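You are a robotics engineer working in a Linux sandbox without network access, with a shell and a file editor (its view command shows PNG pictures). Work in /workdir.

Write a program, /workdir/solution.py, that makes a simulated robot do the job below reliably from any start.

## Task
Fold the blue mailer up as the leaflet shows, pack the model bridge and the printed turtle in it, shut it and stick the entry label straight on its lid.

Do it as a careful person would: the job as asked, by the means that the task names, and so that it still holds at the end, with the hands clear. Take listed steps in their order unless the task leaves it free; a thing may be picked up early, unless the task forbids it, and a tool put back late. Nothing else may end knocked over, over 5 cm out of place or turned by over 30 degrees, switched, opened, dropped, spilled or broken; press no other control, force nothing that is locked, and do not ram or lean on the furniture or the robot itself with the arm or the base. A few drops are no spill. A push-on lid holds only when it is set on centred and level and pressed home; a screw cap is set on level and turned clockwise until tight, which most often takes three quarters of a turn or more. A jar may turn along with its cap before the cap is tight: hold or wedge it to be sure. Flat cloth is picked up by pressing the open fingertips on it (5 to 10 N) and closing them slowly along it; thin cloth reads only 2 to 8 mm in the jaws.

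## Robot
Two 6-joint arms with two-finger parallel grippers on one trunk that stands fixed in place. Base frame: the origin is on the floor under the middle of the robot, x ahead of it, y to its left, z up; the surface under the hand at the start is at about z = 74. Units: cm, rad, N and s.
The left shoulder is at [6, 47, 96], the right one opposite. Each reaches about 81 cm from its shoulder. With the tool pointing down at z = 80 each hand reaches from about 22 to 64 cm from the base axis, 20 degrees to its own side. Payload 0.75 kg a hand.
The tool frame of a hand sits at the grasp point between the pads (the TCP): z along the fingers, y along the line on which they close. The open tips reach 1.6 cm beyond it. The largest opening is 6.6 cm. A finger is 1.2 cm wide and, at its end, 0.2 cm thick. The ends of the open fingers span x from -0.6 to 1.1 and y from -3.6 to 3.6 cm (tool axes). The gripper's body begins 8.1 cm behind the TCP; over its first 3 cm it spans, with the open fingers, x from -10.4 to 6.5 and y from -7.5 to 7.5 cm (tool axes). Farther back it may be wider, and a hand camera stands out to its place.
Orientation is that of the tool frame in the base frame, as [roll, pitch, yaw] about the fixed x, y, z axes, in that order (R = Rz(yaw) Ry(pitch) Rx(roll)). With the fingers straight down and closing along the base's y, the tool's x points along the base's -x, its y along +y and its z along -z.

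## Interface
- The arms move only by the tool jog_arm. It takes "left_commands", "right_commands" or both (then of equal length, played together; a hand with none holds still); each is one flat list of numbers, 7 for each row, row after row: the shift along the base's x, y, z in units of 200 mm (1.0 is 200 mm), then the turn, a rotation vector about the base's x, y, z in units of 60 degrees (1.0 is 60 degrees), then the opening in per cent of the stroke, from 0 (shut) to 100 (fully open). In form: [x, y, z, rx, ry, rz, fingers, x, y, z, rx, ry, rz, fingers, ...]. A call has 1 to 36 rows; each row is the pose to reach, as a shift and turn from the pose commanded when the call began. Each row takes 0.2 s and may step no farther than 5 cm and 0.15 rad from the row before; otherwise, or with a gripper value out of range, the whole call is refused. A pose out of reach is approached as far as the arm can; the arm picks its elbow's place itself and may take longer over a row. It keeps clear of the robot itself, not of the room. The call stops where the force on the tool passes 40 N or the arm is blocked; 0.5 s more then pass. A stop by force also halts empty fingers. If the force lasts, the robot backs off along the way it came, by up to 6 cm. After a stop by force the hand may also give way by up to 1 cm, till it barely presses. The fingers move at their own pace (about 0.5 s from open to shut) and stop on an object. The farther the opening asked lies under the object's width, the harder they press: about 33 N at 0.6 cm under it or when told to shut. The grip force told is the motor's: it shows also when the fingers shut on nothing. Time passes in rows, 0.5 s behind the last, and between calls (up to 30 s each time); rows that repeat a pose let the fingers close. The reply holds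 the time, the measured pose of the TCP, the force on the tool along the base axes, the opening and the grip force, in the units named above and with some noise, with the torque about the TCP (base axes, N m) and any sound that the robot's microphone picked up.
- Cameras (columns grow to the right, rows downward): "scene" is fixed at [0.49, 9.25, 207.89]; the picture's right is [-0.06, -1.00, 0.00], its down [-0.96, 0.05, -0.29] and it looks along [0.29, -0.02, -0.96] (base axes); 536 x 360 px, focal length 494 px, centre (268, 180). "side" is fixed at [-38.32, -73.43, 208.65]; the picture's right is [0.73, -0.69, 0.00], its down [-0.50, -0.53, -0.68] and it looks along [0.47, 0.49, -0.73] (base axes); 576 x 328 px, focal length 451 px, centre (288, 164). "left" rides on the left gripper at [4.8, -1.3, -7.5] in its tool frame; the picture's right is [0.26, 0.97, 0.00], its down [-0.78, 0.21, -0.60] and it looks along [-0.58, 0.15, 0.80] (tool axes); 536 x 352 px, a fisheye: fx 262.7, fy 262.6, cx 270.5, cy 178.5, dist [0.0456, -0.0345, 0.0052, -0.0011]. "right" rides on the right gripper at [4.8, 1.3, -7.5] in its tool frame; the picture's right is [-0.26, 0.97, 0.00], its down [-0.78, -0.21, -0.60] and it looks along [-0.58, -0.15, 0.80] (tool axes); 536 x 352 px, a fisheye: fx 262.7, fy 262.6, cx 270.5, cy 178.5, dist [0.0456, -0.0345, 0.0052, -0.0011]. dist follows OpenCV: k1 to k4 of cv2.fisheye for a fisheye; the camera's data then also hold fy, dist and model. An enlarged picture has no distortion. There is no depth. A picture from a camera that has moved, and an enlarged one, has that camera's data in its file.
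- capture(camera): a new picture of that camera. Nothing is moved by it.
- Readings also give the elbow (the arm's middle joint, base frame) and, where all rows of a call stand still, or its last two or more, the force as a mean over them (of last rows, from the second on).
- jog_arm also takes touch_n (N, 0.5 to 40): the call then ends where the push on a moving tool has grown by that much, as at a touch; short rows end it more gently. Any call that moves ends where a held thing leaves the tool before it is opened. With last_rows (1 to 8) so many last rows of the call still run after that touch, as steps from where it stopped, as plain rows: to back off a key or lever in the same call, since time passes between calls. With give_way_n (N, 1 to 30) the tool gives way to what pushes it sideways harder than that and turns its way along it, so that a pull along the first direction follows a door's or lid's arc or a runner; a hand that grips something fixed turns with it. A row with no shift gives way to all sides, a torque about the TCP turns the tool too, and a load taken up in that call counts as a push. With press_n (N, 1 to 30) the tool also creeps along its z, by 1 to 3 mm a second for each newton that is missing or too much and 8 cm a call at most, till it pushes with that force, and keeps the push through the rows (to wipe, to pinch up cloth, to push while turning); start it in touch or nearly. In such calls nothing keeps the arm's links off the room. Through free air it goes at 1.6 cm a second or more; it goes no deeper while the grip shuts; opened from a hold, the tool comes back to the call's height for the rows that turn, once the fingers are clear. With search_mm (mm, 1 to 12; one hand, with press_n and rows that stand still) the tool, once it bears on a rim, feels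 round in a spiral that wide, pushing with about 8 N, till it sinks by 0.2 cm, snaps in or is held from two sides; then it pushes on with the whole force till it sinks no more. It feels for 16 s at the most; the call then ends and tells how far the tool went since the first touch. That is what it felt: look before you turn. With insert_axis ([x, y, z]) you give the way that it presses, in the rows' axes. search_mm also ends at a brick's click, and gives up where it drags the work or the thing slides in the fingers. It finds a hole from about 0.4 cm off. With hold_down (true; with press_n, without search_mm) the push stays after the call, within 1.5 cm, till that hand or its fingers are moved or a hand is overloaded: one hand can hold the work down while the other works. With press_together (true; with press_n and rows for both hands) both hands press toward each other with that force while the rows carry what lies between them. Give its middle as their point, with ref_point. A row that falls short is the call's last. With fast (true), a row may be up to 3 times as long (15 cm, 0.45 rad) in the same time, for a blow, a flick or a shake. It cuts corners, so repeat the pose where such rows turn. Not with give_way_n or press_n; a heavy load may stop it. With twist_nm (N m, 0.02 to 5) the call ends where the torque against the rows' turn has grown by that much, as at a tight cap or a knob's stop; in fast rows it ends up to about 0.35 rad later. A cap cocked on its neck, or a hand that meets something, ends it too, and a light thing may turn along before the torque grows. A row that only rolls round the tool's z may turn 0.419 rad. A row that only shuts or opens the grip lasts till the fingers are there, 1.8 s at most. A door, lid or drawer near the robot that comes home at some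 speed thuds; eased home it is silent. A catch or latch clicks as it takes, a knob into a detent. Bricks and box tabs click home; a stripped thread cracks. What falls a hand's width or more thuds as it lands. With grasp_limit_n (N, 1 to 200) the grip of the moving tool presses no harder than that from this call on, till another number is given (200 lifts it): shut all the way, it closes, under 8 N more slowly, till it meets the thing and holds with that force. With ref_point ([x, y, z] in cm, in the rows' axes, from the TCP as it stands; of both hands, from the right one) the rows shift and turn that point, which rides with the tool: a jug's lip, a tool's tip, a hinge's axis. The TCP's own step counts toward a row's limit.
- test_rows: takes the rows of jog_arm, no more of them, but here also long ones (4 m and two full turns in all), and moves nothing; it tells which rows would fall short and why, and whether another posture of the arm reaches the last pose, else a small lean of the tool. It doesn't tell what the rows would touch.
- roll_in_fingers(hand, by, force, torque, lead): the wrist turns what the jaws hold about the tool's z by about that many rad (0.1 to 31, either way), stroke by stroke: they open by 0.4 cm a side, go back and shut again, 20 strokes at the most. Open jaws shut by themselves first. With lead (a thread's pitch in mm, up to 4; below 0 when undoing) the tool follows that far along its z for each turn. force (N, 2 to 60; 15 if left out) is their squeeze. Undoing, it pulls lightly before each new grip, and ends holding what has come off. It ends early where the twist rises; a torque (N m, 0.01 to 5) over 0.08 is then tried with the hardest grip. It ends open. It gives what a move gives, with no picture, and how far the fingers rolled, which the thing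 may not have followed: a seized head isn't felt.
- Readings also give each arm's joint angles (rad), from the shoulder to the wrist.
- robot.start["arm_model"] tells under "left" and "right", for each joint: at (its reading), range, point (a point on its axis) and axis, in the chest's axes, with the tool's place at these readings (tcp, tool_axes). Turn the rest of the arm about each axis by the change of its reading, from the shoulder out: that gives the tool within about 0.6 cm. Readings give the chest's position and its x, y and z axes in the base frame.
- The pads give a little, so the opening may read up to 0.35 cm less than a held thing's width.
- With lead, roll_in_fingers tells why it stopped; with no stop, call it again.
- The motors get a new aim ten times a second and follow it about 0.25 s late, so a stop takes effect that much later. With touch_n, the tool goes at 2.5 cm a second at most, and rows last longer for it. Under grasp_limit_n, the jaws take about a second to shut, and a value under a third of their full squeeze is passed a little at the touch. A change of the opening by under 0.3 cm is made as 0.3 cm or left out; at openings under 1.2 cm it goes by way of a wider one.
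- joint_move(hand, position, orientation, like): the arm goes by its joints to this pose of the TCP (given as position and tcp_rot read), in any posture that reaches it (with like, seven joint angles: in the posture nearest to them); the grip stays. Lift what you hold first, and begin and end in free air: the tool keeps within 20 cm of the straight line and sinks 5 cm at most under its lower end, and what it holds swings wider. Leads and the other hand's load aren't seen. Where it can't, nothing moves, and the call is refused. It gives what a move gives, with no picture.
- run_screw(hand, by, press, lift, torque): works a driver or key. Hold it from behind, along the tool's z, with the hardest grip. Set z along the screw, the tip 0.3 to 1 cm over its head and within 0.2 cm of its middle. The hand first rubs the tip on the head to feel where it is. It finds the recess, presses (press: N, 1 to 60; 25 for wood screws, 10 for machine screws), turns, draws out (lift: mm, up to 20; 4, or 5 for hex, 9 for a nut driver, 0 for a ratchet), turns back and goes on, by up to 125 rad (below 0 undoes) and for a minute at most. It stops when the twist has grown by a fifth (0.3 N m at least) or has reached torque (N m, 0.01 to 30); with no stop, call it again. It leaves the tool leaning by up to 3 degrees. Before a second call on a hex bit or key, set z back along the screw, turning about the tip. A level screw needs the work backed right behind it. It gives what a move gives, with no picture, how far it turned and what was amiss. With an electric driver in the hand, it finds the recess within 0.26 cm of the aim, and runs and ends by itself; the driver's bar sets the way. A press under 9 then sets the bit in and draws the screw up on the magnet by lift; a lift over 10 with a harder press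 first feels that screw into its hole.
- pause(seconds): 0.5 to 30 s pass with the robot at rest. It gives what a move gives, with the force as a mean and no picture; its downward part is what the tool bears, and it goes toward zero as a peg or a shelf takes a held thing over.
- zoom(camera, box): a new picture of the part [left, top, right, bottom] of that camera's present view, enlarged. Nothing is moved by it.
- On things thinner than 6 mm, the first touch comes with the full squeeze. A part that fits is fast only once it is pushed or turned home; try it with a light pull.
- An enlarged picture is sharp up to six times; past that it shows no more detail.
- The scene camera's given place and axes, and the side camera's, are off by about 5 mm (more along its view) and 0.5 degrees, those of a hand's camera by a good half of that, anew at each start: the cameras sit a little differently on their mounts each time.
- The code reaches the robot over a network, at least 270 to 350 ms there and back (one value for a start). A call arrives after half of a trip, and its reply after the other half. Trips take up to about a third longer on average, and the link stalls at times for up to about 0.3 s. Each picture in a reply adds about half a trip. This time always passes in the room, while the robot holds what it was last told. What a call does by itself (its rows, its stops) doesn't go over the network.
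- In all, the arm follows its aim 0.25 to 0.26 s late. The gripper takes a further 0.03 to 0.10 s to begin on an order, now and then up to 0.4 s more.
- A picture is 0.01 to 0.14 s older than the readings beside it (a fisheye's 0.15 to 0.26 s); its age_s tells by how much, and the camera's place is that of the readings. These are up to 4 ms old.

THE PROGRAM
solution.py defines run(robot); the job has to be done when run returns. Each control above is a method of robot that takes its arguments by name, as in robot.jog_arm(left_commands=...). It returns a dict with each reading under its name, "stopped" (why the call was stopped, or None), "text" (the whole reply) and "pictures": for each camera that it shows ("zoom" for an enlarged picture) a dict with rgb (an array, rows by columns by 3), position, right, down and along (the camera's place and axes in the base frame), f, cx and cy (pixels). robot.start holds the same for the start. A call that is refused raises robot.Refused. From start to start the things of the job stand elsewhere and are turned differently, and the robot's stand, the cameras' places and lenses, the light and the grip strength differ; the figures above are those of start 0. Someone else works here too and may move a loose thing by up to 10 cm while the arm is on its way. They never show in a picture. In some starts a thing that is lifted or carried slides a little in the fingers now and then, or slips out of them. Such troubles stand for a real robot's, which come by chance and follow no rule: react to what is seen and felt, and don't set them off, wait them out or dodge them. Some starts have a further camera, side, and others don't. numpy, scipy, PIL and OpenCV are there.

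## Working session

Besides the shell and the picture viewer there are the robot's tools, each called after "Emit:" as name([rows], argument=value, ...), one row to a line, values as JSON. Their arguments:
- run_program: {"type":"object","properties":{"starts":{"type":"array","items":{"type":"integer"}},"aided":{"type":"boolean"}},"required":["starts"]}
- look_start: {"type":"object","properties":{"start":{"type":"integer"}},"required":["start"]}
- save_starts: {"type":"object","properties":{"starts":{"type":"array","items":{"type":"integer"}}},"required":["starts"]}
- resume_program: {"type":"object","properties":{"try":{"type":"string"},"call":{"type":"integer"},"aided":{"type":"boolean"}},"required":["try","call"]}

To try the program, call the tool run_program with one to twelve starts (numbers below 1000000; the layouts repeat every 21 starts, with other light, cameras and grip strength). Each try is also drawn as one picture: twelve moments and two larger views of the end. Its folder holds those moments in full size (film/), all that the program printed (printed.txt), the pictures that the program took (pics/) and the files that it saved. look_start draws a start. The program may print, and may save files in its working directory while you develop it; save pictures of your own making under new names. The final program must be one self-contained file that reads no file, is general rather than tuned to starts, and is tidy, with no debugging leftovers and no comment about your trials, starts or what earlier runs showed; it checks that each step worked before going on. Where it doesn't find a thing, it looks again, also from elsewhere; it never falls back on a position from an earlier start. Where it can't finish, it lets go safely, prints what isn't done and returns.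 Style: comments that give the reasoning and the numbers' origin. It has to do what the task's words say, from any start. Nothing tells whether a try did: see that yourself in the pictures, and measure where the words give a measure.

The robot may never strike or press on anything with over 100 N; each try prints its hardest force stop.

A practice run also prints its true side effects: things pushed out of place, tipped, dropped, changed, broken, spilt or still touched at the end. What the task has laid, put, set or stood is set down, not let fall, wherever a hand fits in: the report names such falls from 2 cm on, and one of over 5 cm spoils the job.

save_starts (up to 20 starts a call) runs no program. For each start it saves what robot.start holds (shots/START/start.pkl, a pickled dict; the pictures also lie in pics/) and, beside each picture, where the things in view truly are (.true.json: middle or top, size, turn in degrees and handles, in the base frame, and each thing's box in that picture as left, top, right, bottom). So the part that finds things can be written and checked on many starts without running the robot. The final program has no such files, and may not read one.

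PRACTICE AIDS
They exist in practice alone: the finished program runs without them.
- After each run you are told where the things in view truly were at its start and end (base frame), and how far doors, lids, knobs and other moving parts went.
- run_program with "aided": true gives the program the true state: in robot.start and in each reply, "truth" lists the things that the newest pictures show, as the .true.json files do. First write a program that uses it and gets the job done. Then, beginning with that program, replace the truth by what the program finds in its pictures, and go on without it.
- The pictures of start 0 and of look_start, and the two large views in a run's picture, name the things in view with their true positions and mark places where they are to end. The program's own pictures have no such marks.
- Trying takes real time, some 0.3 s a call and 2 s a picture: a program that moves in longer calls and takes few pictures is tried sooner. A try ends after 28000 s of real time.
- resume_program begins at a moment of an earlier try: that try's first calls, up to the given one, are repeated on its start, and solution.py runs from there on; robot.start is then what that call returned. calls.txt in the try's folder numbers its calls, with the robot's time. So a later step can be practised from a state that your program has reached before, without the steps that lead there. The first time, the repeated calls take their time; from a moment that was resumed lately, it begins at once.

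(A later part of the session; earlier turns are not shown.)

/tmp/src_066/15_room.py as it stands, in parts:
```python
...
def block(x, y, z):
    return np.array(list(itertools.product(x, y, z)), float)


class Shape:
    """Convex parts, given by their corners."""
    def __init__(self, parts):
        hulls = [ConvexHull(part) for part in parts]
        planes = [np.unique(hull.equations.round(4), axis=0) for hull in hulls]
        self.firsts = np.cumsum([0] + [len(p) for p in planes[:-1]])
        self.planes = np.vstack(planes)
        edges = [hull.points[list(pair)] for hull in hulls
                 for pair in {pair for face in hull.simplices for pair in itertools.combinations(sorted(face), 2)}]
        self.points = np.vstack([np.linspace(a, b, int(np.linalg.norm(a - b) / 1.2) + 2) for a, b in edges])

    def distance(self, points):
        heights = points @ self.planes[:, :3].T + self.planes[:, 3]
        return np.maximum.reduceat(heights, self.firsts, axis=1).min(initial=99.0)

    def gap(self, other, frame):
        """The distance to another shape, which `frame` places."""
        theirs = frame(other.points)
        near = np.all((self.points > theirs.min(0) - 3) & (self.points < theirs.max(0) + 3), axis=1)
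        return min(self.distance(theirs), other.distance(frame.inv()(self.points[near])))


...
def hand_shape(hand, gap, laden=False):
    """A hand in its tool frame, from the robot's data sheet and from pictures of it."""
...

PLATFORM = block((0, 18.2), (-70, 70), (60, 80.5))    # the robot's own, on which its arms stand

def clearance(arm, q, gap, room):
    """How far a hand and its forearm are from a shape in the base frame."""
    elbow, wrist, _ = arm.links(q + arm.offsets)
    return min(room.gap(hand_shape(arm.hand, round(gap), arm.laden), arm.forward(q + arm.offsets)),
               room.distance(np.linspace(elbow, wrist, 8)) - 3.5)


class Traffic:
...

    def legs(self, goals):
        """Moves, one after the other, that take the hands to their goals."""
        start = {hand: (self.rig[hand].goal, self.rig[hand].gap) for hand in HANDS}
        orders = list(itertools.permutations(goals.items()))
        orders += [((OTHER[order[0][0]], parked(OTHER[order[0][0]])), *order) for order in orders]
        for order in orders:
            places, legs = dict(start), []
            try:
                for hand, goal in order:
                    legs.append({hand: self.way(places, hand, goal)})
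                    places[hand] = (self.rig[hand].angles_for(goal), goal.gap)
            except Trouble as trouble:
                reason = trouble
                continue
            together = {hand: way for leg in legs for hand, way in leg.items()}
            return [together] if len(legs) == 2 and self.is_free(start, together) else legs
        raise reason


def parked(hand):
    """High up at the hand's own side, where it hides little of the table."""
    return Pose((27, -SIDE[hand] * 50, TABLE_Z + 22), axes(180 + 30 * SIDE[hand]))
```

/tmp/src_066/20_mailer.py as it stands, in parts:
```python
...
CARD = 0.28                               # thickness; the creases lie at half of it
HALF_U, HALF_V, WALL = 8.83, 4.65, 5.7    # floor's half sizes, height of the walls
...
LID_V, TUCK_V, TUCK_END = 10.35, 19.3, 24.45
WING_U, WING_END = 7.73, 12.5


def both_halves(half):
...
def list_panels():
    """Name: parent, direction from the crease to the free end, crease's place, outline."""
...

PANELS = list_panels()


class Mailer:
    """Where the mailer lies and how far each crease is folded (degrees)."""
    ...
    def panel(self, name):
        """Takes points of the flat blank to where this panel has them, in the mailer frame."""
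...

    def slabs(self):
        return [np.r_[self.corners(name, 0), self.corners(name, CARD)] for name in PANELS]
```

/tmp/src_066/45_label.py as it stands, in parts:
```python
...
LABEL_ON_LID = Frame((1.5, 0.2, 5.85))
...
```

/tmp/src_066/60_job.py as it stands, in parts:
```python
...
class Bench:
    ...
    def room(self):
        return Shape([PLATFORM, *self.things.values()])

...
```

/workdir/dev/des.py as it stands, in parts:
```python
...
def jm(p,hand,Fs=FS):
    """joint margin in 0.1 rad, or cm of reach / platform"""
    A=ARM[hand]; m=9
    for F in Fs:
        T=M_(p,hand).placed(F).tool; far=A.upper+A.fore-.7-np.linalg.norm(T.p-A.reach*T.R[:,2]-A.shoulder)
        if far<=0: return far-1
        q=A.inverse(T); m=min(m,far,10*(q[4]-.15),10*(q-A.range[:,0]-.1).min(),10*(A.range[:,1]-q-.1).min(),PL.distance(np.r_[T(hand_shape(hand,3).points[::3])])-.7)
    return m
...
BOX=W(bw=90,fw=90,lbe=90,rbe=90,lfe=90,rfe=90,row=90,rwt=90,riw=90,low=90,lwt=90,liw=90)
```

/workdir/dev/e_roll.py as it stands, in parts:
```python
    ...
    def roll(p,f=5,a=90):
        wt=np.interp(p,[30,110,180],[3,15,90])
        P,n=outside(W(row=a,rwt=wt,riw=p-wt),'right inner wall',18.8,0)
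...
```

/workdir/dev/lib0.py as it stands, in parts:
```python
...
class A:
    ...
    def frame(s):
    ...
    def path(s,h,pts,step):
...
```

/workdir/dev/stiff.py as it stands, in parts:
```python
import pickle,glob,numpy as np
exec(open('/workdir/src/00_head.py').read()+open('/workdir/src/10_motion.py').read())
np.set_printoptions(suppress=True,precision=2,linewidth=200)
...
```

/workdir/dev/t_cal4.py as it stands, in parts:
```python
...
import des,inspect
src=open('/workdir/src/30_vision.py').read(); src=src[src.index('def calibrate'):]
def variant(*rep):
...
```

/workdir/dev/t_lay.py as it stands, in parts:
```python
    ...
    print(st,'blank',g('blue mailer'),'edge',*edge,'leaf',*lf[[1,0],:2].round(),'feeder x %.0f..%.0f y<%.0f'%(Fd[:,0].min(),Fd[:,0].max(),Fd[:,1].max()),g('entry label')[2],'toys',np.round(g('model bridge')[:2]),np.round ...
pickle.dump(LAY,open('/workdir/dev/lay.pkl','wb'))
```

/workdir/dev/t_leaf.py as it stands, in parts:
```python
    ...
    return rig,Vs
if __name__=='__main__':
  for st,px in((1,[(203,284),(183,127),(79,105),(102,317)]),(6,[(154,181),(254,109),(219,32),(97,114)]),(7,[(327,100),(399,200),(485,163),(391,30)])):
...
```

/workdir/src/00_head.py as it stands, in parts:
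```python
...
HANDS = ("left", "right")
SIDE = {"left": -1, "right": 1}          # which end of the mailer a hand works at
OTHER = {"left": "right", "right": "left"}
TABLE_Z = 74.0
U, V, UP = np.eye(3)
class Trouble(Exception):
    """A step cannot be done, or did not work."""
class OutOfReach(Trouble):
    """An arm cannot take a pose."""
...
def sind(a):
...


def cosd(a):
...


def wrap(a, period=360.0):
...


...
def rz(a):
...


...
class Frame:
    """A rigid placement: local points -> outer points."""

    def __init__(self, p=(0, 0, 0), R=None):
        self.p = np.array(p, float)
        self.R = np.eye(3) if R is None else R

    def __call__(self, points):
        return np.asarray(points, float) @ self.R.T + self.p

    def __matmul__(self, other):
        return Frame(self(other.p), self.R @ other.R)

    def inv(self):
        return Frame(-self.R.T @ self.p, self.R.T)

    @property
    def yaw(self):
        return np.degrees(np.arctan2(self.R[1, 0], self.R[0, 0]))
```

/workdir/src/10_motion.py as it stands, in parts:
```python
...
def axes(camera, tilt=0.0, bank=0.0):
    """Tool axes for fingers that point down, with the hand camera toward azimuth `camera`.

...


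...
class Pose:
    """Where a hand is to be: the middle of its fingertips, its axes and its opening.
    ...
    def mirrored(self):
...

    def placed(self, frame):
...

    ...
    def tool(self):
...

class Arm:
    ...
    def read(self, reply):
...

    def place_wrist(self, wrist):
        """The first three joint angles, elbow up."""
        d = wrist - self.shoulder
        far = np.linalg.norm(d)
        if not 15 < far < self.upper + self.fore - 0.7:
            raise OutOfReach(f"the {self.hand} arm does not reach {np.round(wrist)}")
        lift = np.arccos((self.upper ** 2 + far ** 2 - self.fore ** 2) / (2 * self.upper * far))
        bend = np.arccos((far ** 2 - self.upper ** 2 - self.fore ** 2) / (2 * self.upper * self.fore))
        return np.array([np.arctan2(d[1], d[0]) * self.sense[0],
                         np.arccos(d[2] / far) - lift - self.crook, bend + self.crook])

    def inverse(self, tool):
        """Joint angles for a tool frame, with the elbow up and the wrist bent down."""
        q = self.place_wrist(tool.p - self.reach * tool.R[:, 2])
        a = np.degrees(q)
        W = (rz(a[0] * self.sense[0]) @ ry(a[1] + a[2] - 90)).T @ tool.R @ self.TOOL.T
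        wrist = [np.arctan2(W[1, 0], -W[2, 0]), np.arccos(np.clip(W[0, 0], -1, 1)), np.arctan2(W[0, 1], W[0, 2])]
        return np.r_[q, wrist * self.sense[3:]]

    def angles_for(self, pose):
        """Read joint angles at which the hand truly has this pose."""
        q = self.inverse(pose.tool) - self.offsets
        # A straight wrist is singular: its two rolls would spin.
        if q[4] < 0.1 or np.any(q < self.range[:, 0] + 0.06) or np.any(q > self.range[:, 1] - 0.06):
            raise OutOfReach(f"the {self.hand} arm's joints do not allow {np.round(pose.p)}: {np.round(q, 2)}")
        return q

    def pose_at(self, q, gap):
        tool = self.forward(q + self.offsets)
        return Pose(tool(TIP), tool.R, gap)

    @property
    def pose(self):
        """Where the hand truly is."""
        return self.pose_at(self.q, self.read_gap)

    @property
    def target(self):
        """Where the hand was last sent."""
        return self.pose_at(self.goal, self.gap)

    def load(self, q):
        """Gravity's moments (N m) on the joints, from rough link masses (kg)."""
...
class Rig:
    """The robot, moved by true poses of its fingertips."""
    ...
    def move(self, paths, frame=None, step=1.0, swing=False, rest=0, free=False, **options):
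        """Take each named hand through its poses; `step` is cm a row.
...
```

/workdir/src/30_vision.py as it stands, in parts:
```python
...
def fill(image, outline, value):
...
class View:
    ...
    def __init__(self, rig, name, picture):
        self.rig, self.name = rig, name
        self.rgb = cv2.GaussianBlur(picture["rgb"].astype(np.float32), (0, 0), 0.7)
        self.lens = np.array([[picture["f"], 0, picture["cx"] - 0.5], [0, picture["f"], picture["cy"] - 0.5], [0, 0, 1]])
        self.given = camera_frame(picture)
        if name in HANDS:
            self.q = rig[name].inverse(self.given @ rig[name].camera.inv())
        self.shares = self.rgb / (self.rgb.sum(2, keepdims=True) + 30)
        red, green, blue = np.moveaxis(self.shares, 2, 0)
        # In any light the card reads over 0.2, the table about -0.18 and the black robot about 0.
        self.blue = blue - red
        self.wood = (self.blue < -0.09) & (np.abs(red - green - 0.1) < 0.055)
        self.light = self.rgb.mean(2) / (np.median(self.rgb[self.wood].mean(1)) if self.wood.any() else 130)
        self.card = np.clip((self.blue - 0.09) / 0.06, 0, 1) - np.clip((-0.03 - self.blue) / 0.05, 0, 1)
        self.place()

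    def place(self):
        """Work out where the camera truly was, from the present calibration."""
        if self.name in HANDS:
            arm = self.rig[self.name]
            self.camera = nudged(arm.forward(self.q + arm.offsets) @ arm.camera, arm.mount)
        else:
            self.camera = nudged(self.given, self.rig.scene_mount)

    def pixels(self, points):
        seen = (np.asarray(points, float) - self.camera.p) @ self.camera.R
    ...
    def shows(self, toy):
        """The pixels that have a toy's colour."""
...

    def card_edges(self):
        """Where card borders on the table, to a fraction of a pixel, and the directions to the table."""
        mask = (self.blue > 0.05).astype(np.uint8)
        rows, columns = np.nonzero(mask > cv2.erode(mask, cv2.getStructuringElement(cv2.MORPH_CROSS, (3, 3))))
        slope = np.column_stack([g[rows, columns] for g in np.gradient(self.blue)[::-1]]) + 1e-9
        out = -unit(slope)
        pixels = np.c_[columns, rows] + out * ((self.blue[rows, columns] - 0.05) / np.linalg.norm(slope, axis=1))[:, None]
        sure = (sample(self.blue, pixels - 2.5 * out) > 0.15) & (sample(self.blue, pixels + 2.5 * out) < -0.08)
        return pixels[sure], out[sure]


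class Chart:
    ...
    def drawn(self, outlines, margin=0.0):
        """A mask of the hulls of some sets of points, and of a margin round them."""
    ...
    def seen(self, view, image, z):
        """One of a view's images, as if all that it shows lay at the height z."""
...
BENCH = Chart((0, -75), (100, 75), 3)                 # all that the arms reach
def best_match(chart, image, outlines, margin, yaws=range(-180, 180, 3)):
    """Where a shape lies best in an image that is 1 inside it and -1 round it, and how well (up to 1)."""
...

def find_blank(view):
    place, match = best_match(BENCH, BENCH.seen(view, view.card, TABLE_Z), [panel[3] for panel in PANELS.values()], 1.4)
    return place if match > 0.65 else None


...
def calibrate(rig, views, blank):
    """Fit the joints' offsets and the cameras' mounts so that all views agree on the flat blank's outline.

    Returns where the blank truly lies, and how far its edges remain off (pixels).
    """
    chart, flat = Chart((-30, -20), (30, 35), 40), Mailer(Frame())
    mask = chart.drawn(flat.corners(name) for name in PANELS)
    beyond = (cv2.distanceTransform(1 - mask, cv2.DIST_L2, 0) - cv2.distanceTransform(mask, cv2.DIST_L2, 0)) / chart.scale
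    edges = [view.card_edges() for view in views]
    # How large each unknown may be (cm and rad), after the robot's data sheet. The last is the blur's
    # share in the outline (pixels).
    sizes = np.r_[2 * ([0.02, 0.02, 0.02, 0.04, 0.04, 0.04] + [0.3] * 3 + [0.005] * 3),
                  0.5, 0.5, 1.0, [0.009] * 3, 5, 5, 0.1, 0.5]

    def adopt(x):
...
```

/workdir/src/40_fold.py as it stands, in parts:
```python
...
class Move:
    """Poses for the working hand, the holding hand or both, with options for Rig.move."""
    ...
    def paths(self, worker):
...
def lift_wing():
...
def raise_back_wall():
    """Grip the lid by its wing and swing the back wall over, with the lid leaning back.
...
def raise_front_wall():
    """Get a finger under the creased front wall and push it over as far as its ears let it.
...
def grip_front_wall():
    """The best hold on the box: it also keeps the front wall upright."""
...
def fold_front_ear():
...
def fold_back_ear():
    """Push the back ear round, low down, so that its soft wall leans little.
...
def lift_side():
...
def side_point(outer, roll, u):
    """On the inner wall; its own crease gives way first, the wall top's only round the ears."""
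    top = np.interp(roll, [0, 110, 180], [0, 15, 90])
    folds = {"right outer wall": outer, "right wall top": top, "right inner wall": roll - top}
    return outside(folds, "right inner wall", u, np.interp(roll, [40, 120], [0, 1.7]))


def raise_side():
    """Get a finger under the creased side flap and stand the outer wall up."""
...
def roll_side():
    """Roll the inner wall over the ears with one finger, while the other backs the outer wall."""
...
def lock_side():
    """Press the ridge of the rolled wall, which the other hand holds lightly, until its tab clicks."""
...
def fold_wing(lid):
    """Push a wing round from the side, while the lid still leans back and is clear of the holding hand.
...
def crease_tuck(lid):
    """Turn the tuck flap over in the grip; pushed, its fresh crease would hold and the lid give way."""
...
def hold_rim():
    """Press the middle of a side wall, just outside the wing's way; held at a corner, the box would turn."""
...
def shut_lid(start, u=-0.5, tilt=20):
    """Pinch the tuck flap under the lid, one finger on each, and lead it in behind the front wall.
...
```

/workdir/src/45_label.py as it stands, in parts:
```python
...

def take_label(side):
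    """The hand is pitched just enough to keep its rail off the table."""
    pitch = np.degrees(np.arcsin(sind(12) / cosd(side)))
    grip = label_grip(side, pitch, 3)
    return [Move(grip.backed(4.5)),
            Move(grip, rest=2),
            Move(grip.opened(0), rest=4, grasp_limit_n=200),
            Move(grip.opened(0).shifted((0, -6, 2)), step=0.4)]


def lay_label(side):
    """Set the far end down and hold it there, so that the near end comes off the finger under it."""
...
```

```bash
cd /workdir && python3 - <<'EOF'
p='/workdir/src/10_motion.py'; s=open(p).read()
a=s.index("    def place_wrist"); b=s.index("    def pose_at")
s=s[:a]+'''    def inverse(self, tool):
        """Joint angles for one tool frame or a stack of them, with the elbow up and the wrist bent down.

        Also gives how much of its length the arm has to spare.
        """
        d = tool.p - self.reach * tool.R[..., 2] - self.shoulder
        far = np.linalg.norm(d, axis=-1)
        lift = np.arccos(np.clip((self.upper ** 2 + far ** 2 - self.fore ** 2) / (2 * self.upper * far), -1, 1))
        bend = np.arccos(np.clip((far ** 2 - self.upper ** 2 - self.fore ** 2) / (2 * self.upper * self.fore), -1, 1))
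        waist, lean = np.arctan2(d[..., 1], d[..., 0]), np.arccos(d[..., 2] / far) - lift
        fore = Rotation.from_euler("ZY", np.stack([waist, lean + bend - np.pi / 2], -1))
        W = fore.inv().as_matrix() @ tool.R @ self.TOOL.T
        q = [waist, lean - self.crook, bend + self.crook, np.arctan2(W[..., 1, 0], -W[..., 2, 0]),
             np.arccos(np.clip(W[..., 0, 0], -1, 1)), np.arctan2(W[..., 0, 1], W[..., 0, 2])]
        return np.stack(q, -1) * self.sense, self.upper + self.fore - far

    def ease(self, tool):
        """Read joint angles for true tool frames, and their margin from the arm's limits (cm, or tenths of a rad)."""
        q, spare = self.inverse(tool)
        q = q - self.offsets
        stops = np.minimum(q - self.range[:, 0], self.range[:, 1] - q).min()
        # A straight wrist is singular: its two rolls would spin.
        return q, min(spare.min() - 0.7, 10 * (stops - 0.06), 10 * (q[..., 4].min() - 0.1))

    def angles_for(self, pose):
        q, margin = self.ease(pose.tool)
        if margin < 0:
            raise OutOfReach(f"the {self.hand} arm cannot take its hand to {np.round(pose.p)}")
        return q

'''+s[b:]
open(p,'w').write(s)
p='/workdir/src/30_vision.py'; s=open(p).read()
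s=s.replace("rig[name].camera.inv())","rig[name].camera.inv())[0]"); open(p,'w').write(s)
p='/workdir/dev/des.py'; s=open(p).read()
s=s.replace("q=A.inverse(T);","q=A.inverse(T)[0];"); open(p,'w').write(s)
open('/workdir/src/50_place.py','w').write('''
# ---------------------------------------------------------------- where to work

class Stage:
    """Moves that are made with the mailer in one place, and the room that they and the card need."""

    def __init__(self, worker, moves, *states):
        poses = {hand: [pose for move in moves for pose in move.paths(worker).get(hand, [])] for hand in HANDS}
        self.tools = {hand: Frame([pose.tool.p for pose in own], np.array([pose.R for pose in own]))
                      for hand, own in poses.items() if own}
        points = np.vstack([pose.tool(hand_shape(hand, round(pose.gap)).points) for hand in HANDS for pose in poses[hand]]
                           + [Shape(Mailer(Frame(), folds).slabs()).points for folds in states])
        points = points[np.argsort(points[:, 2])]     # nothing overhangs, so the lowest of each column will do
        self.points = points[np.unique(np.round(points[:, :2]), axis=0, return_index=True)[1]]
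        self.feet = np.vstack([block((-HALF_U, HALF_U), (-HALF_V, HALF_V), [0]),
                               *(pose.p for own in poses.values() for pose in own if pose.p[2] < 1)])

    def margin(self, bench, frame, least=0.0):
        """What is to spare, in cm, with the mailer at `frame`; the sums stop once it is under `least`."""
        def margins():
            yield bench.on_table(frame(self.feet)) - 1.0
            yield bench.room.distance(frame(self.points)) - 0.8
            for hand, tools in self.tools.items():
                yield bench.rig[hand].ease(frame @ tools)[1]

        margin = np.inf
        for margin in itertools.accumulate(margins(), min):
            if margin < least:
                break
        return margin

''')
EOF
cat > dev/t_reg.py <<'EOF'
from des import *
import time,sys
LAY=pickle.load(open('/workdir/dev/lay.pkl','rb'))
class R: start=S
class B:
    rig=Rig(R)
    def __init__(s,st):
        L=LAY[st]; s.L=L; s.feeder=(on_table(*L['label'])@Frame(7.5*UP))(FEEDER); s.room=Shape([PLATFORM,L['leaflet'],s.feeder]); s.eq=ConvexHull(L['table']).equations
    def on_table(s,P): return -(P[:,:2]@s.eq[:,:2].T+s.eq[:,2]).max()
def lay(side): return [Move([p.placed(LABEL_ON_LID) for p in m.work],[p.mirrored().placed(LABEL_ON_LID).mirrored() for p in m.hold]) for m in lay_label(side)]
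UPW=W(bw=88,lid=-52,fw=90,lbe=-45,rbe=-45); BX={**BOX,'lid':-54}
ST={}
for w in HANDS:
    ST['wing'+w[0]]=Stage(w,lift_wing(),{}); ST['back'+w[0]]=Stage(w,raise_back_wall(),{}); ST['front'+w[0]]=Stage(w,raise_front_wall(),UPW)
    ST['ears'+w[0]]=Stage(w,grip_front_wall()+fold_back_ear()+fold_front_ear(),UPW); ST['lift'+w[0]]=Stage(w,lift_side()+raise_side(),UPW); ST['roll'+w[0]]=Stage(w,roll_side()+lock_side(),{**UPW,w+' outer wall':45})
    ST['lidw'+w[0]]=Stage(w,grip_front_wall()+fold_wing(-54),BX)
ST['tuck']=Stage('right',grip_front_wall()+crease_tuck(-54),BX); ST['shut']=Stage('right',hold_rim()+shut_lid(-50),BX); ST['lay']=Stage('right',lay(45),BOX)
G=[(x,y,a) for a in range(-140,-39,10) for x in range(24,57,2) for y in range(-21,34,3)]
def best(b,s):
    o=(-9,0); 
    for g in G:
        pen=abs(g[2]+90)*.02; m=min(s.margin(b,on_table(*g),o[0]+pen),2)-pen
        if m>o[0]: o=(m,g,m+pen)
    return o
if __name__=='__main__':
  names=sys.argv[1:] or list(ST)
  print('  ',*[n.ljust(8) for n in names])
  for st in range(21):
    b=B(st); print('%2d'%st,*[('%.1f%s'%(o[2],'' if o[1][2]==-90 else '%+d'%(o[1][2]+90))).replace('2.0','.').ljust(8) for n in names for o in [best(b,ST[n])]],flush=True)
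EOF
cd dev; time OMP_NUM_THREADS=1 python3 t_reg.py
```

```text
   wingl    backl    frontl   earsl    liftl    rolll    lidwl    wingr    backr    frontr   earsr    liftr    rollr    lidwr    tuck     shut     lay     
 0 1.7      .+10     .-30     .        .        1.6      .        1.8-20   -0.7-10  1.6-10   0.9      .        1.9      .-10     1.9-20   .        .       
 1 0.6      1.3+10   .-30     1.9-10   .        1.3-10   .        1.8-20   -1.1-10  1.2-20   0.8      .        1.5      .-20     1.3      .        .       
 2 .        .+10     .        .        .        .        .        .        1.3-10   .        .        .        .        .-10     .-10     .        .       
 3 0.6      0.6      1.9+10   .        .        .+10     .        0.6      0.5      1.6      .        1.5-10   1.6-20   1.9-20   0.8      .        .       
 4 1.0      .+10     .        .        .        .        .        1.3      0.6-10   .        .        .        .        .-30     0.9-10   .        .       
 5 -0.5     -0.7+10  -0.1-30  0.9      1.9      0.1-10   .        -0.8     -1.1-10  -0.3-10  0.0      1.7      0.6-10   1.8-30   0.9      1.7-10   .       
 6 1.8      1.0      1.8      .        .        .        .        .        0.4-10   .        .        .        1.8      .-20     1.5-10   .        .       
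 7 1.5-10   1.0      .+10     .        .        .+10     .        1.8      0.7-10   1.7+10   1.5      1.1-10   1.5-30   1.8-30   0.7      .        .       
 8 .        .+10     .        .        .        .        .        .        1.3-10   .        .        .        .        .-20     .-10     .        .       
 9 1.3+10   -0.4     .        .        .        .        .        0.9+10   0.6      .        .        .        .        .-10     .-10     .        .       
10 .        .+10     .-20     .        .        .-10     .        1.8      0.7-10   1.8-10   1.5      .        1.9      .-20     1.4-20   .        .       
11 1.9-10   .+10     .-30     .        .        1.8      .        1.1-20   -0.5-10  1.5-10   0.5      .        1.8      .-30     0.9-10   .        .       
12 1.0      .+20     .        .        .        .        .        1.1      -0.4-10  .        1.6      .        .        .        1.7-10   .        .       
13 .        1.5      .        .        .        .        .        .        0.6      .        .        .        .        .-10     .-10     .        .       
14 1.9-10   .+20     .        .        .        .+10     .        1.8      1.1-10   1.6      .        1.3      1.5-20   .-30     0.8      .        .       
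15 .-20     1.2      1.7-20   1.8      .        1.4      .        1.8-20   -0.7-10  1.2-10   0.9      .        1.8-10   .-20     1.2-10   .        .       
16 .        .+10     .        .        .        .        .        .        1.3-10   .        .        .        .        .-20     1.5-10   .        .       
17 1.9-10   .+10     .-30     .        .        .        .        1.8-10   -0.4-10  .        0.8      .        .        .        1.9-10   .        .       
18 1.1      1.7+20   1.7-20   1.9      .        1.5+20   .        1.1-20   -0.8-10  0.8      0.8+10   .        1.9      1.9-30   0.9-30   .-20     .       
19 1.3      .+10     1.7-20   .        .        .        .        1.1      0.0-10   .        1.5      .        .        .-20     1.4-10   .        .       
20 .        .+10     1.6      .        .        .        .        .        1.3-10   .        .        .        .        1.8-10   .-10     .        .       
real	2m33.374s
user	2m32.480s
sys	0m0.051s
```

```bash
cd /workdir
cat > dev/t_lab.py <<'EOF'
from t_reg import *
sides=(-20,0,20,45,60)
TK={s:Stage('right',take_label(s)) for s in sides}; LY={s:Stage('right',hold_rim()+shut_lid(-50)+lay(s),BX) for s in sides}
for st in range(21):
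    b=B(st); LF=on_table(*b.L['label'])@Frame(7.5*UP); rm=Shape([PLATFORM,b.L['leaflet']])
    print('%2d'%st,*['%4.1f'%min(2,rm.distance(LF(TK[s].points))-.8,b.rig['right'].ease(LF@TK[s].tools['right'])[1]) for s in sides],'|',*['%4.1f'%best(b,LY[s])[2] for s in sides],best(b,LY[45])[1])
EOF
cd dev; OMP_NUM_THREADS=1 python3 t_lab.py; ls ../runs/068_start1/pics | head -5; cat ../runs/066_start12/calls.txt | tail -2 | cut -c1-200
```

```text
 0  1.0  2.0  1.9  2.0 -1.3 |  0.6  1.1  1.2  1.4  1.0 (40, 3, -120)
 1 -0.8  1.9  2.0  2.0 -1.1 |  0.4  0.9  1.2  1.3  1.0 (40, 3, -120)
 2  1.5  1.7  2.0  2.0  2.0 |  0.5  1.1  1.2  1.4  1.0 (40, 3, -120)
 3 -0.6 -1.4 -2.5 -2.2 -1.6 |  0.5  1.0  1.0  1.0  1.0 (40, 0, -110)
 4  2.0  1.8  1.9  1.2  2.0 |  0.5  1.1  1.2  1.4  1.4 (40, 3, -120)
 5  1.1  1.1  1.7  1.4  2.0 | -0.8 -0.5  0.0 -0.1  0.3 (38, 6, -120)
 6 -1.9 -1.7 -2.0 -0.6  0.9 |  0.5  1.1  1.2  1.4  1.0 (40, 3, -120)
 7 -4.5 -4.3 -4.0 -2.7 -1.8 |  0.5  1.1  1.2  1.4  1.4 (40, 3, -120)
 8  2.0  2.0  0.9  2.0  2.0 |  0.5  1.1  1.2  1.4  1.0 (40, 3, -120)
 9  2.0  1.4  1.3  1.9  2.0 |  0.5  0.5  0.7  0.7  1.0 (38, -6, -80)
10  1.7  1.8 -1.3  2.0  2.0 |  0.5  1.1  1.2  1.4  1.0 (40, 3, -120)
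11 -0.2  2.0  1.8  1.7  1.4 |  0.5  1.1  1.2  1.4  1.0 (40, 3, -120)
12  1.3  2.0  2.0  0.6  2.0 |  0.5  1.1  1.2  1.4  1.4 (40, 3, -120)
13  2.0  2.0  1.9  0.9  2.0 |  0.5  1.1  1.2  1.4  1.0 (40, 3, -120)
14 -2.4 -2.9 -3.2 -3.0 -2.1 |  0.5  1.1  1.2  1.4  1.0 (40, 3, -120)
15 -0.0  2.0  1.4  1.2  1.4 |  0.3  1.1  1.2  1.4  0.9 (40, 3, -120)
16  2.0  1.8  1.4  1.4 -1.1 |  0.5  1.1  1.2  1.4  1.0 (40, 3, -120)
17  2.0  2.0 -1.4  2.0  2.0 |  0.5  1.1  1.2  1.4  1.0 (40, 3, -120)
18  1.5  1.0  2.0  2.0  2.0 |  0.3  1.1  1.2  1.4  1.4 (40, 3, -120)
19  2.0  2.0  2.0  0.5 -0.2 |  0.5  1.1  1.2  1.4  0.9 (40, 3, -120)
20 -1.3  2.0  2.0  2.0  2.0 |  0.5  1.1  1.2  1.4  1.0 (40, 3, -120)
000_left.json
000_left.png
000_right.json
000_right.png
000_scene.json
382 755.5 s capture
383 755.9 s zoom
```

```bash
cd /workdir && python3 - <<'EOF'
p='/workdir/src/45_label.py'; s=open(p).read()
s=s.replace('''def take_label(side):
    """The hand is pitched just enough to keep its rail off the table."""
    pitch = np.degrees(np.arcsin(sind(12) / cosd(side)))
''','''def take_label(side, pitch):
    """The hand is pitched to keep it off the table and the robot's platform; the label bends with it."""
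''')
open(p,'w').write(s)
EOF
cat > dev/t_lab.py <<'EOF'
from t_reg import *
sides=(0,20,45,60); ps=(15,25,35)
TK={(s,p):Stage('right',take_label(s,p)) for s in sides for p in ps}
for st in (1,3,6,7,14):
    b=B(st); LF=on_table(*b.L['label'])@Frame(7.5*UP); rm=Shape([PLATFORM,b.L['leaflet'],block((0,99),(-70,70),(70,74))])
    print('%2d'%st,b.L['label'],*[' '.join('%4.1f/%4.1f'%(rm.distance(LF(TK[s,p].points))-.8,min(9,b.rig['right'].ease(LF@TK[s,p].tools['right'])[1])) for s in sides)+' |' for p in ps])
EOF
cd dev; OMP_NUM_THREADS=1 python3 t_lab.py
```

```text
 1 (49.6, -11.8, -110.0)  1.9/ 2.2  1.5/ 3.5  0.7/ 3.3  0.1/-1.4 |  3.8/ 3.0  3.2/ 4.4  1.9/ 3.1  0.9/-1.1 |  5.3/ 3.6  5.1/ 5.1  3.3/ 2.6  2.0/-0.7 |
 3 (37.4, -26.1, -115.0) -2.0/ 4.8 -2.4/ 5.3 -2.4/ 2.8 -2.4/-0.9 | -0.7/ 6.0 -0.8/ 5.4 -1.6/ 2.2 -1.5/-1.4 |  1.4/ 7.1  0.6/ 5.1 -0.8/ 2.0 -0.9/-0.5 |
 6 (38.9, -32.6, -86.0) -2.0/ 2.0 -1.8/-1.1 -0.4/ 1.7  0.1/ 3.4 | -0.3/ 1.8 -0.4/-1.3 -0.3/ 1.5  0.9/ 3.3 |  1.4/ 2.0  0.9/-0.6  0.9/ 1.7  1.0/ 3.4 |
 7 (31.0, -26.4, -70.0) -4.0/ 1.5 -3.5/-1.1 -2.9/ 1.1 -2.8/ 2.8 | -2.3/ 1.0 -2.0/-1.3 -1.7/ 0.7 -1.7/ 2.6 | -0.6/ 1.1 -0.6/-0.7 -0.9/ 0.8 -1.0/ 2.6 |
14 (35.6, -25.5, -111.0) -2.8/ 5.0 -3.3/ 5.3 -3.3/ 2.3 -2.9/-1.3 | -0.8/ 6.2 -1.3/ 4.8 -2.1/ 1.8 -2.2/-0.7 |  1.1/ 7.4  0.2/ 4.6 -1.2/ 1.5 -1.8/ 0.2 |
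```

```bash
cd /workdir && python3 - <<'EOF'
def sub(p,*pairs):
    s=open(p).read()
    for a,b in pairs:
        assert a in s,(p,a); s=s.replace(a,b,1)
    open(p,'w').write(s)
open('/workdir/dev/ed.py','w').write('''def sub(p,*pairs):
    p=p if p.startswith('/') else __import__('glob').glob('/workdir/src/%s*.py'%p)[0]
    s=open(p).read()
    for a,b in zip(pairs[::2],pairs[1::2]):
        assert a in s,(p,a); s=s.replace(a,b,1)
    open(p,'w').write(s)
def cut(p,a,b,new):
    p=p if p.startswith('/') else __import__('glob').glob('/workdir/src/%s*.py'%p)[0]
    s=open(p).read(); i=s.index(a); j=s.index(b,i) if b else len(s); open(p,'w').write(s[:i]+new+s[j:])
''')
sub('/workdir/src/15_room.py',
('''        hulls = [ConvexHull(part) for part in parts]
''','''        self.parts = parts
        hulls = [ConvexHull(part) for part in parts]
'''),
('''    def distance(self, points):
        heights = points @ self.planes[:, :3].T + self.planes[:, 3]
        return np.maximum.reduceat(heights, self.firsts, axis=1).min(initial=99.0)
''','''    def distance(self, points):
        """From the nearest of a set of points, or of each of several sets."""
        heights = points @ self.planes[:, :3].T + self.planes[:, 3]
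        return np.maximum.reduceat(heights, self.firsts, axis=-1).min(axis=(-2, -1), initial=99.0)
'''),
("PLATFORM = block((0, 18.2), (-70, 70), (60, 80.5))    # the robot's own, on which its arms stand",
 "# The slab on which the arms stand, and the 0.4 cm round it that the robot refuses to enter.\nPLATFORM = block((0, 18.6), (-70, 70), (77, 80.9))"),
('''    def legs(self, goals):
        """Moves, one after the other, that take the hands to their goals."""''','''    def legs(self, goals, busy):
        """Moves, one after the other, that take the hands to their goals; a hand that is not busy may make way."""'''),
("parked(OTHER[order[0][0]])), *order) for order in orders]","parked(OTHER[order[0][0]])), *order) for order in orders if not busy]"))
sub('/workdir/src/20_mailer.py',
('''    def slabs(self):
        return [np.r_[self.corners(name, 0), self.corners(name, CARD)] for name in PANELS]
''','''    @functools.cached_property
    def slabs(self):
        """Each panel's corners in the base frame: those of its outer face, then those of its inner face."""
        return {name: (self.frame @ self.panel(name))([(u, v, z) for z in (0, CARD) for u, v in PANELS[name][3]])
                for name in PANELS}

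    @functools.cached_property
    def shape(self):
        return Shape(list(self.slabs.values()))
'''),
('''PANELS = list_panels()
''','''def cut_faces(name):
    """Those narrow faces of a panel that are no creases, as rows of indices into its corners."""
    outline = np.array(PANELS[name][3])
    count = len(outline)
    creases = [np.isclose(outline @ (cosd(direction), sind(direction)), crease)
               for other, (parent, direction, crease, _) in PANELS.items() if parent and name in (other, parent)]
    return np.array([(i, j, j + count, i + count) for i, j in zip(range(count), np.roll(range(count), -1))
                     if not any(on[i] and on[j] for on in creases)], int).reshape(-1, 4)


PANELS = list_panels()
CUT_FACES = {name: cut_faces(name) for name in PANELS}
'''))
sub('/workdir/src/30_vision.py',
('''        self.card = np.clip((self.blue - 0.09) / 0.06, 0, 1) - np.clip((-0.03 - self.blue) / 0.05, 0, 1)
        self.place()
''','''        self.place()
        # 1 on the card's faces, -1 on its brown cut edges and beside it, 0 where it may be hidden.
        self.card = (np.clip((self.blue - 0.12) / 0.06, 0, 1)
                     - np.clip((0.05 - self.blue) / 0.05, 0, 1) * np.clip((self.light - 0.45) / 0.15, 0, 1))
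        self.card[self.shows(BRIDGE) | self.shows(TURTLE)] = 0
        for arm in rig.arms.values():
            for part in hand_shape(arm.hand, round(arm.read_gap)).parts[-2 * (arm.hand == name):]:
                corners = arm.pose.tool(part)
                if self.camera.inv()(corners)[:, 2].max() > 1:
                    fill(self.card, cv2.convexHull(np.float32(self.pixels(corners))), 0)
'''),
('''    def card_edges(self):''','''    def grain(self, point):
        """The size of a pixel there."""
        return np.linalg.norm(point - self.camera.p) / self.lens[0, 0]

    def render(self, mailer):
        """1 where the card's faces would show: what lies flat is painted first, then the rest from far to near."""
        def order(name):
            return mailer.slabs[name][:, 2].max() > TABLE_Z + 1, -self.grain(mailer.slabs[name].mean(0))

        image = np.zeros(self.card.shape, np.uint8)
        for name in sorted(mailer.showing, key=order):
            corners = np.float32(self.pixels(mailer.slabs[name]))
            fill(image, cv2.convexHull(corners), 1)
            for face in corners[CUT_FACES[name]]:
                if cv2.contourArea(face, oriented=True) < 0:
                    fill(image, face, 0)
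        return image

    def card_edges(self):'''),
('''def find_blank(view):
    place, match = best_match(BENCH, BENCH.seen(view, view.card, TABLE_Z), [panel[3] for panel in PANELS.values()], 1.4)
    return place if match > 0.65 else None
''','''def find_mailer(view, mailer, turns):
    """Search the whole table for the mailer's outline, turned by one of `turns` from where it was."""
    outlines = [(view.points(view.pixels(slab), TABLE_Z) - mailer.frame.p)[:, :2] for slab in mailer.slabs.values()]
    place, match = best_match(BENCH, BENCH.seen(view, view.card, TABLE_Z), outlines, 1.4, turns)
    return Mailer(place @ Frame(R=mailer.frame.R), mailer.folds) if match > 0.55 else None
'''),
("chart.drawn(flat.corners(name) for name in PANELS)","chart.drawn(flat.slabs.values())"))
sub('/workdir/src/20_mailer.py',('''    @functools.cached_property
    def shape(self):''','''    @property
    def showing(self):
        """The panels that are not shut in."""
        return [name for name in PANELS
                if not ("ear" in name and self.folds[name.split()[0] + " wall top"] > 80)
                and not (PANELS[name][0] == "lid" and self.folds["lid"] > 80 and self.folds[name] > 80)]

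    @functools.cached_property
    def shape(self):'''))
open('/workdir/src/30_vision.py','a').write('''
def fit_mailer(views, mailer, loose, doubts):
    """Bring the model to the pictures: its place, and the creases that are `loose`.

    `doubts` gives a range of angles for each crease that may be anywhere in it. Differences are
    blurred, less and less, so that edges attract each other from afar and still settle finely.
    """
    def model(x):
        return Mailer(on_table(*x[:3]), {**mailer.folds, **dict(zip(loose, x[3:]))})

    def differences(x, blur):
        guess, parts = model(x), []
        for view, (known, blue) in zip(views, evidence):
            shrink = min(1, view.grain(mailer.frame.p) / blur)
            coarse = cv2.resize(view.render(guess) * known - blue, None, fx=shrink, fy=shrink, interpolation=cv2.INTER_AREA)
            parts.append(cv2.GaussianBlur(coarse, (0, 0), 1).ravel())
        return np.concatenate(parts)

    def scan():
        for name, (low, high) in doubts.items():
            i = 3 + loose.index(name)
            tries = [np.r_[x[:i], angle, x[i + 1:]] for angle in (x[i], *range(low, high + 1, 5))]
            costs = [np.sum(differences(t, 0.25) ** 2) + 0.01 * abs(t[i] - mailer.folds[name]) for t in tries]
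            x[i] = expected[i] = tries[np.argmin(costs)][i]

    evidence = [(np.abs(view.card), np.maximum(view.card, 0)) for view in views]
    expected = np.array([*mailer.frame.p[:2], mailer.frame.yaw, *(mailer.folds[name] for name in loose)])
    levers = np.array([1, 1, 4] + [5 if name == "lid" else 9 for name in loose])      # what shifts an edge by 1 cm
    trust = np.array([0.1] * 3 + [0.4] * len(loose))
    x = expected.copy()
    for blur in (1.2, 1.0, 0.6, 0.5, 0.3, 0.2, 0.2):
        if blur in (1.2, 0.5):
            scan()
        slopes = np.array([(differences(x + d, blur) - differences(x - d, blur)) / blur for d in np.diag(levers) * blur / 2])
        pull = slopes @ differences(x, blur) + trust ** 2 * (x - expected) / levers
        x -= levers * np.clip(np.linalg.solve(slopes @ slopes.T + np.diag(trust ** 2), pull), -2 * blur, 2 * blur)
    return model(x)


def agreement(view, mailer):
    """How well a view bears the model out, inside its outline and 1.5 cm round it: up to 1."""
    inside = view.render(mailer)
    pattern = 2.0 * inside - cv2.dilate(inside, np.ones((int(3 / view.grain(mailer.frame.p)),) * 2))
    return np.sum(pattern * view.card) / (1 + np.sum(np.abs(pattern * view.card)))

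''')
EOF
cat > src/50_place.py <<'EOF'

# ---------------------------------------------------------------- where to work
# No one place suits all folds: the arms' reach, the robot's platform, the feeder and the
# leaflet each rule out some. So the mailer is moved to where the next fold has room.

class Stage:
    """Moves that are made with the mailer in one place, and the room that they and the card need."""

    def __init__(self, worker, moves, folds=None):
        poses = {hand: [pose for move in moves for pose in move.paths(worker).get(hand, [])] for hand in HANDS}
        self.tools = {hand: Frame([pose.tool.p for pose in own], np.array([pose.R for pose in own]))
                      for hand, own in poses.items() if own}
        points = [pose.tool(hand_shape(hand, round(pose.gap)).points) for hand in HANDS for pose in poses[hand]]
        points = np.vstack(points + ([] if folds is None else [Mailer(Frame(), folds).shape.points]))
        self.points = lowest(points, 1.0)
        self.feet = np.vstack([FLOOR, *(pose.p for own in poses.values() for pose in own if pose.p[2] < 1)])

    def ease(self, rig, frame):
        return min(rig[hand].ease(frame @ tools)[1] for hand, tools in self.tools.items())

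    def margins(self, bench, frame):
        """What is to spare with the mailer at `frame`, the cheapest sums first."""
        yield bench.on_table(frame(self.feet)) - 0.5
        yield self.ease(bench.rig, frame)
        yield bench.room.distance(frame(self.points)) - 0.4


def lowest(points, spacing):
    """The lowest point of each column: nothing overhangs, so the others need no check."""
    points = points[np.argsort(points[:, 2])]
    return points[np.unique(np.round(points[:, :2] / spacing), axis=0, return_index=True)[1]]


def margin(bench, stages, frame, least=-np.inf):
    """What all the stages have to spare at `frame`; the sums stop once it is under `least`."""
    for spare in itertools.accumulate((m for stage in stages for m in stage.margins(bench, frame)), min):
        if spare < least:
            break
    return spare


def best_place(bench, stages, enough=2.2):
    """Where the stages have most room, up to `enough`, preferring places near by and square to the robot."""
    def cost(place):
        return 0.02 * abs(place[2] + 90) + 0.02 * np.linalg.norm(place[:2] - bench.mailer.frame.p[:2])

    score, best = -np.inf, None
    places = block(range(24, 57, 2), range(-21, 34, 3), range(-130, -49, 10))
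    for _ in range(3):                                # a coarse grid, then twice a finer one round its best
        for place in sorted(places, key=cost):
            if enough - cost(place) <= score:
                break
            worth = min(margin(bench, stages, on_table(*place), score + cost(place)), enough) - cost(place)
            if worth > score:
                score, best = worth, place
        places = best + block((-2, -1, 0, 1, 2), (-3, -1.5, 0, 1.5, 3), (-5, 0, 5))
    return on_table(*best)


def route(bench, goal):
    """Frames, under 1 cm of travel apart, by which the mailer slides to `goal` clear of the room.

    The grid holds places of the flat blank's middle, about which it turns in the least room.
    """
    def place(frame):
        return np.r_[frame(middle)[:2], frame.yaw]

    middle, low, size, counts = 3.3 * V, np.array([20, -36, 0]), np.array([2, 2, 7.5]), np.array([24, 40, 48])
    outline = lowest(Mailer(Frame(), bench.mailer.folds).shape.points, 2.0) - middle
    spots = block(*(low[i] + size[i] * np.arange(counts[i]) for i in (0, 1)), [TABLE_Z])[:, None]
    spare = np.stack([np.minimum(bench.room.distance(spots + outline @ rz(yaw).T),
                                 bench.on_table(spots + (0.6 * FLOOR - middle) @ rz(yaw).T))
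                      for yaw in size[2] * np.arange(counts[2])], -1).reshape(counts)
    toll = np.interp(spare, [-5, 0, 1, 2, 4], [500, 40, 6, 1.5, 0])
    toll[0] = toll[:, 0] = 1e4                        # only the turn wraps round
    steps = block(*3 * [(-1, 0, 1)]).astype(int)
    lengths = np.linalg.norm(steps, axis=1)
    first, last = (np.round((place(frame) - low) / size).astype(int) for frame in (bench.mailer.frame, goal))
    ahead, before = np.full(counts, 1e6), None
    ahead[tuple(last % counts)] = 0
    while not np.array_equal(ahead, before):
        before = ahead
        ahead = np.minimum(ahead, toll + ndimage.grey_erosion(ahead, structure=-lengths.reshape(3, 3, 3), mode="wrap"))
    cells = [first]
    while ahead[tuple(cells[-1] % counts)] > 0:
        cells.append(cells[-1] + steps[np.argmin(ahead[tuple(((cells[-1] + steps) % counts).T)] + 0.99 * lengths)])
    end = place(goal)
    end[2] = size[2] * cells[-1][2] + wrap(end[2] - size[2] * cells[-1][2])
    way = np.array([place(bench.mailer.frame), *(low + size * cell for cell in cells[1:-1]), end])
    for _ in range(3):
        way[1:-1] = (way[:-2] + 2 * way[1:-1] + way[2:]) / 4
    along = np.r_[0, np.cumsum(np.linalg.norm(np.diff(way, axis=0) * (1, 1, 0.3), axis=1))]
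    way = np.column_stack([np.interp(np.linspace(0, along[-1], int(along[-1]) + 2), along, part) for part in way.T])
    return [on_table(*spot) @ Frame(-middle) for spot in way]


def stroke(bench, frames):
    """Tracks for the fingertips of both hands, pressed on flat card, that slide it along the first of `frames`.

    The farther apart they press, the better the card follows a turn.
    """
    def track(hand, spot):
        poses = []
        for frame in frames:
            pose = Pose(frame((*spot, 0.5)), axes(-90 * SIDE[hand], 20), 1.0)
            q, ease = bench.rig[hand].ease(pose.tool)
            card = Mailer(Frame(), bench.mailer.folds) if raised else None
            if (min(ease - 0.5, bench.on_table(pose.p[None]) - 2, clearance(bench.rig[hand], q, 1, bench.room) - 1.2) < 0
                    or card and raised.gap(hand_shape(hand, 1), frame.inv() @ pose.tool) < 1):
                break
            poses.append(pose)
        return poses

    def worth(pair):
        apart = [a.p - b.p for a, b in zip(*pair)]
        count = len(list(itertools.takewhile(lambda d: d[1] > 17, apart)))      # their brackets face each other
        return count * np.linalg.norm(apart[0]) if count > 1 else 0, count

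    slabs = Mailer(Frame(), bench.mailer.folds).slabs
    standing = [slab for slab in slabs.values() if slab[:, 2].max() > 0.8]
    raised = standing and Shape(standing)
    spots = [np.mean(PANELS[name][3], 0) for name in PANELS if slabs[name][:, 2].max() <= 0.8 and "top" not in name]
    pair = max(itertools.product(*([track(hand, spot) for spot in spots] for hand in HANDS)), key=worth)
    if not worth(pair)[0]:
        raise Trouble("the hands find no hold by which to slide the blank")
    return {hand: poses[:worth(pair)[1]] for hand, poses in zip(HANDS, pair)}

EOF
python3 - <<'EOF'
import sys; sys.path.insert(0,'/workdir/dev')
from ed import *
sub('50','''            card = Mailer(Frame(), bench.mailer.folds) if raised else None
''','','or card and raised.gap','or raised and raised.gap')
sub('20',"WING_U, WING_END = 7.73, 12.5\n","WING_U, WING_END = 7.73, 12.5\nFLOOR = block((-HALF_U, HALF_U), (-HALF_V, HALF_V), [0])\n")
EOF
```

```text
(no output)
```

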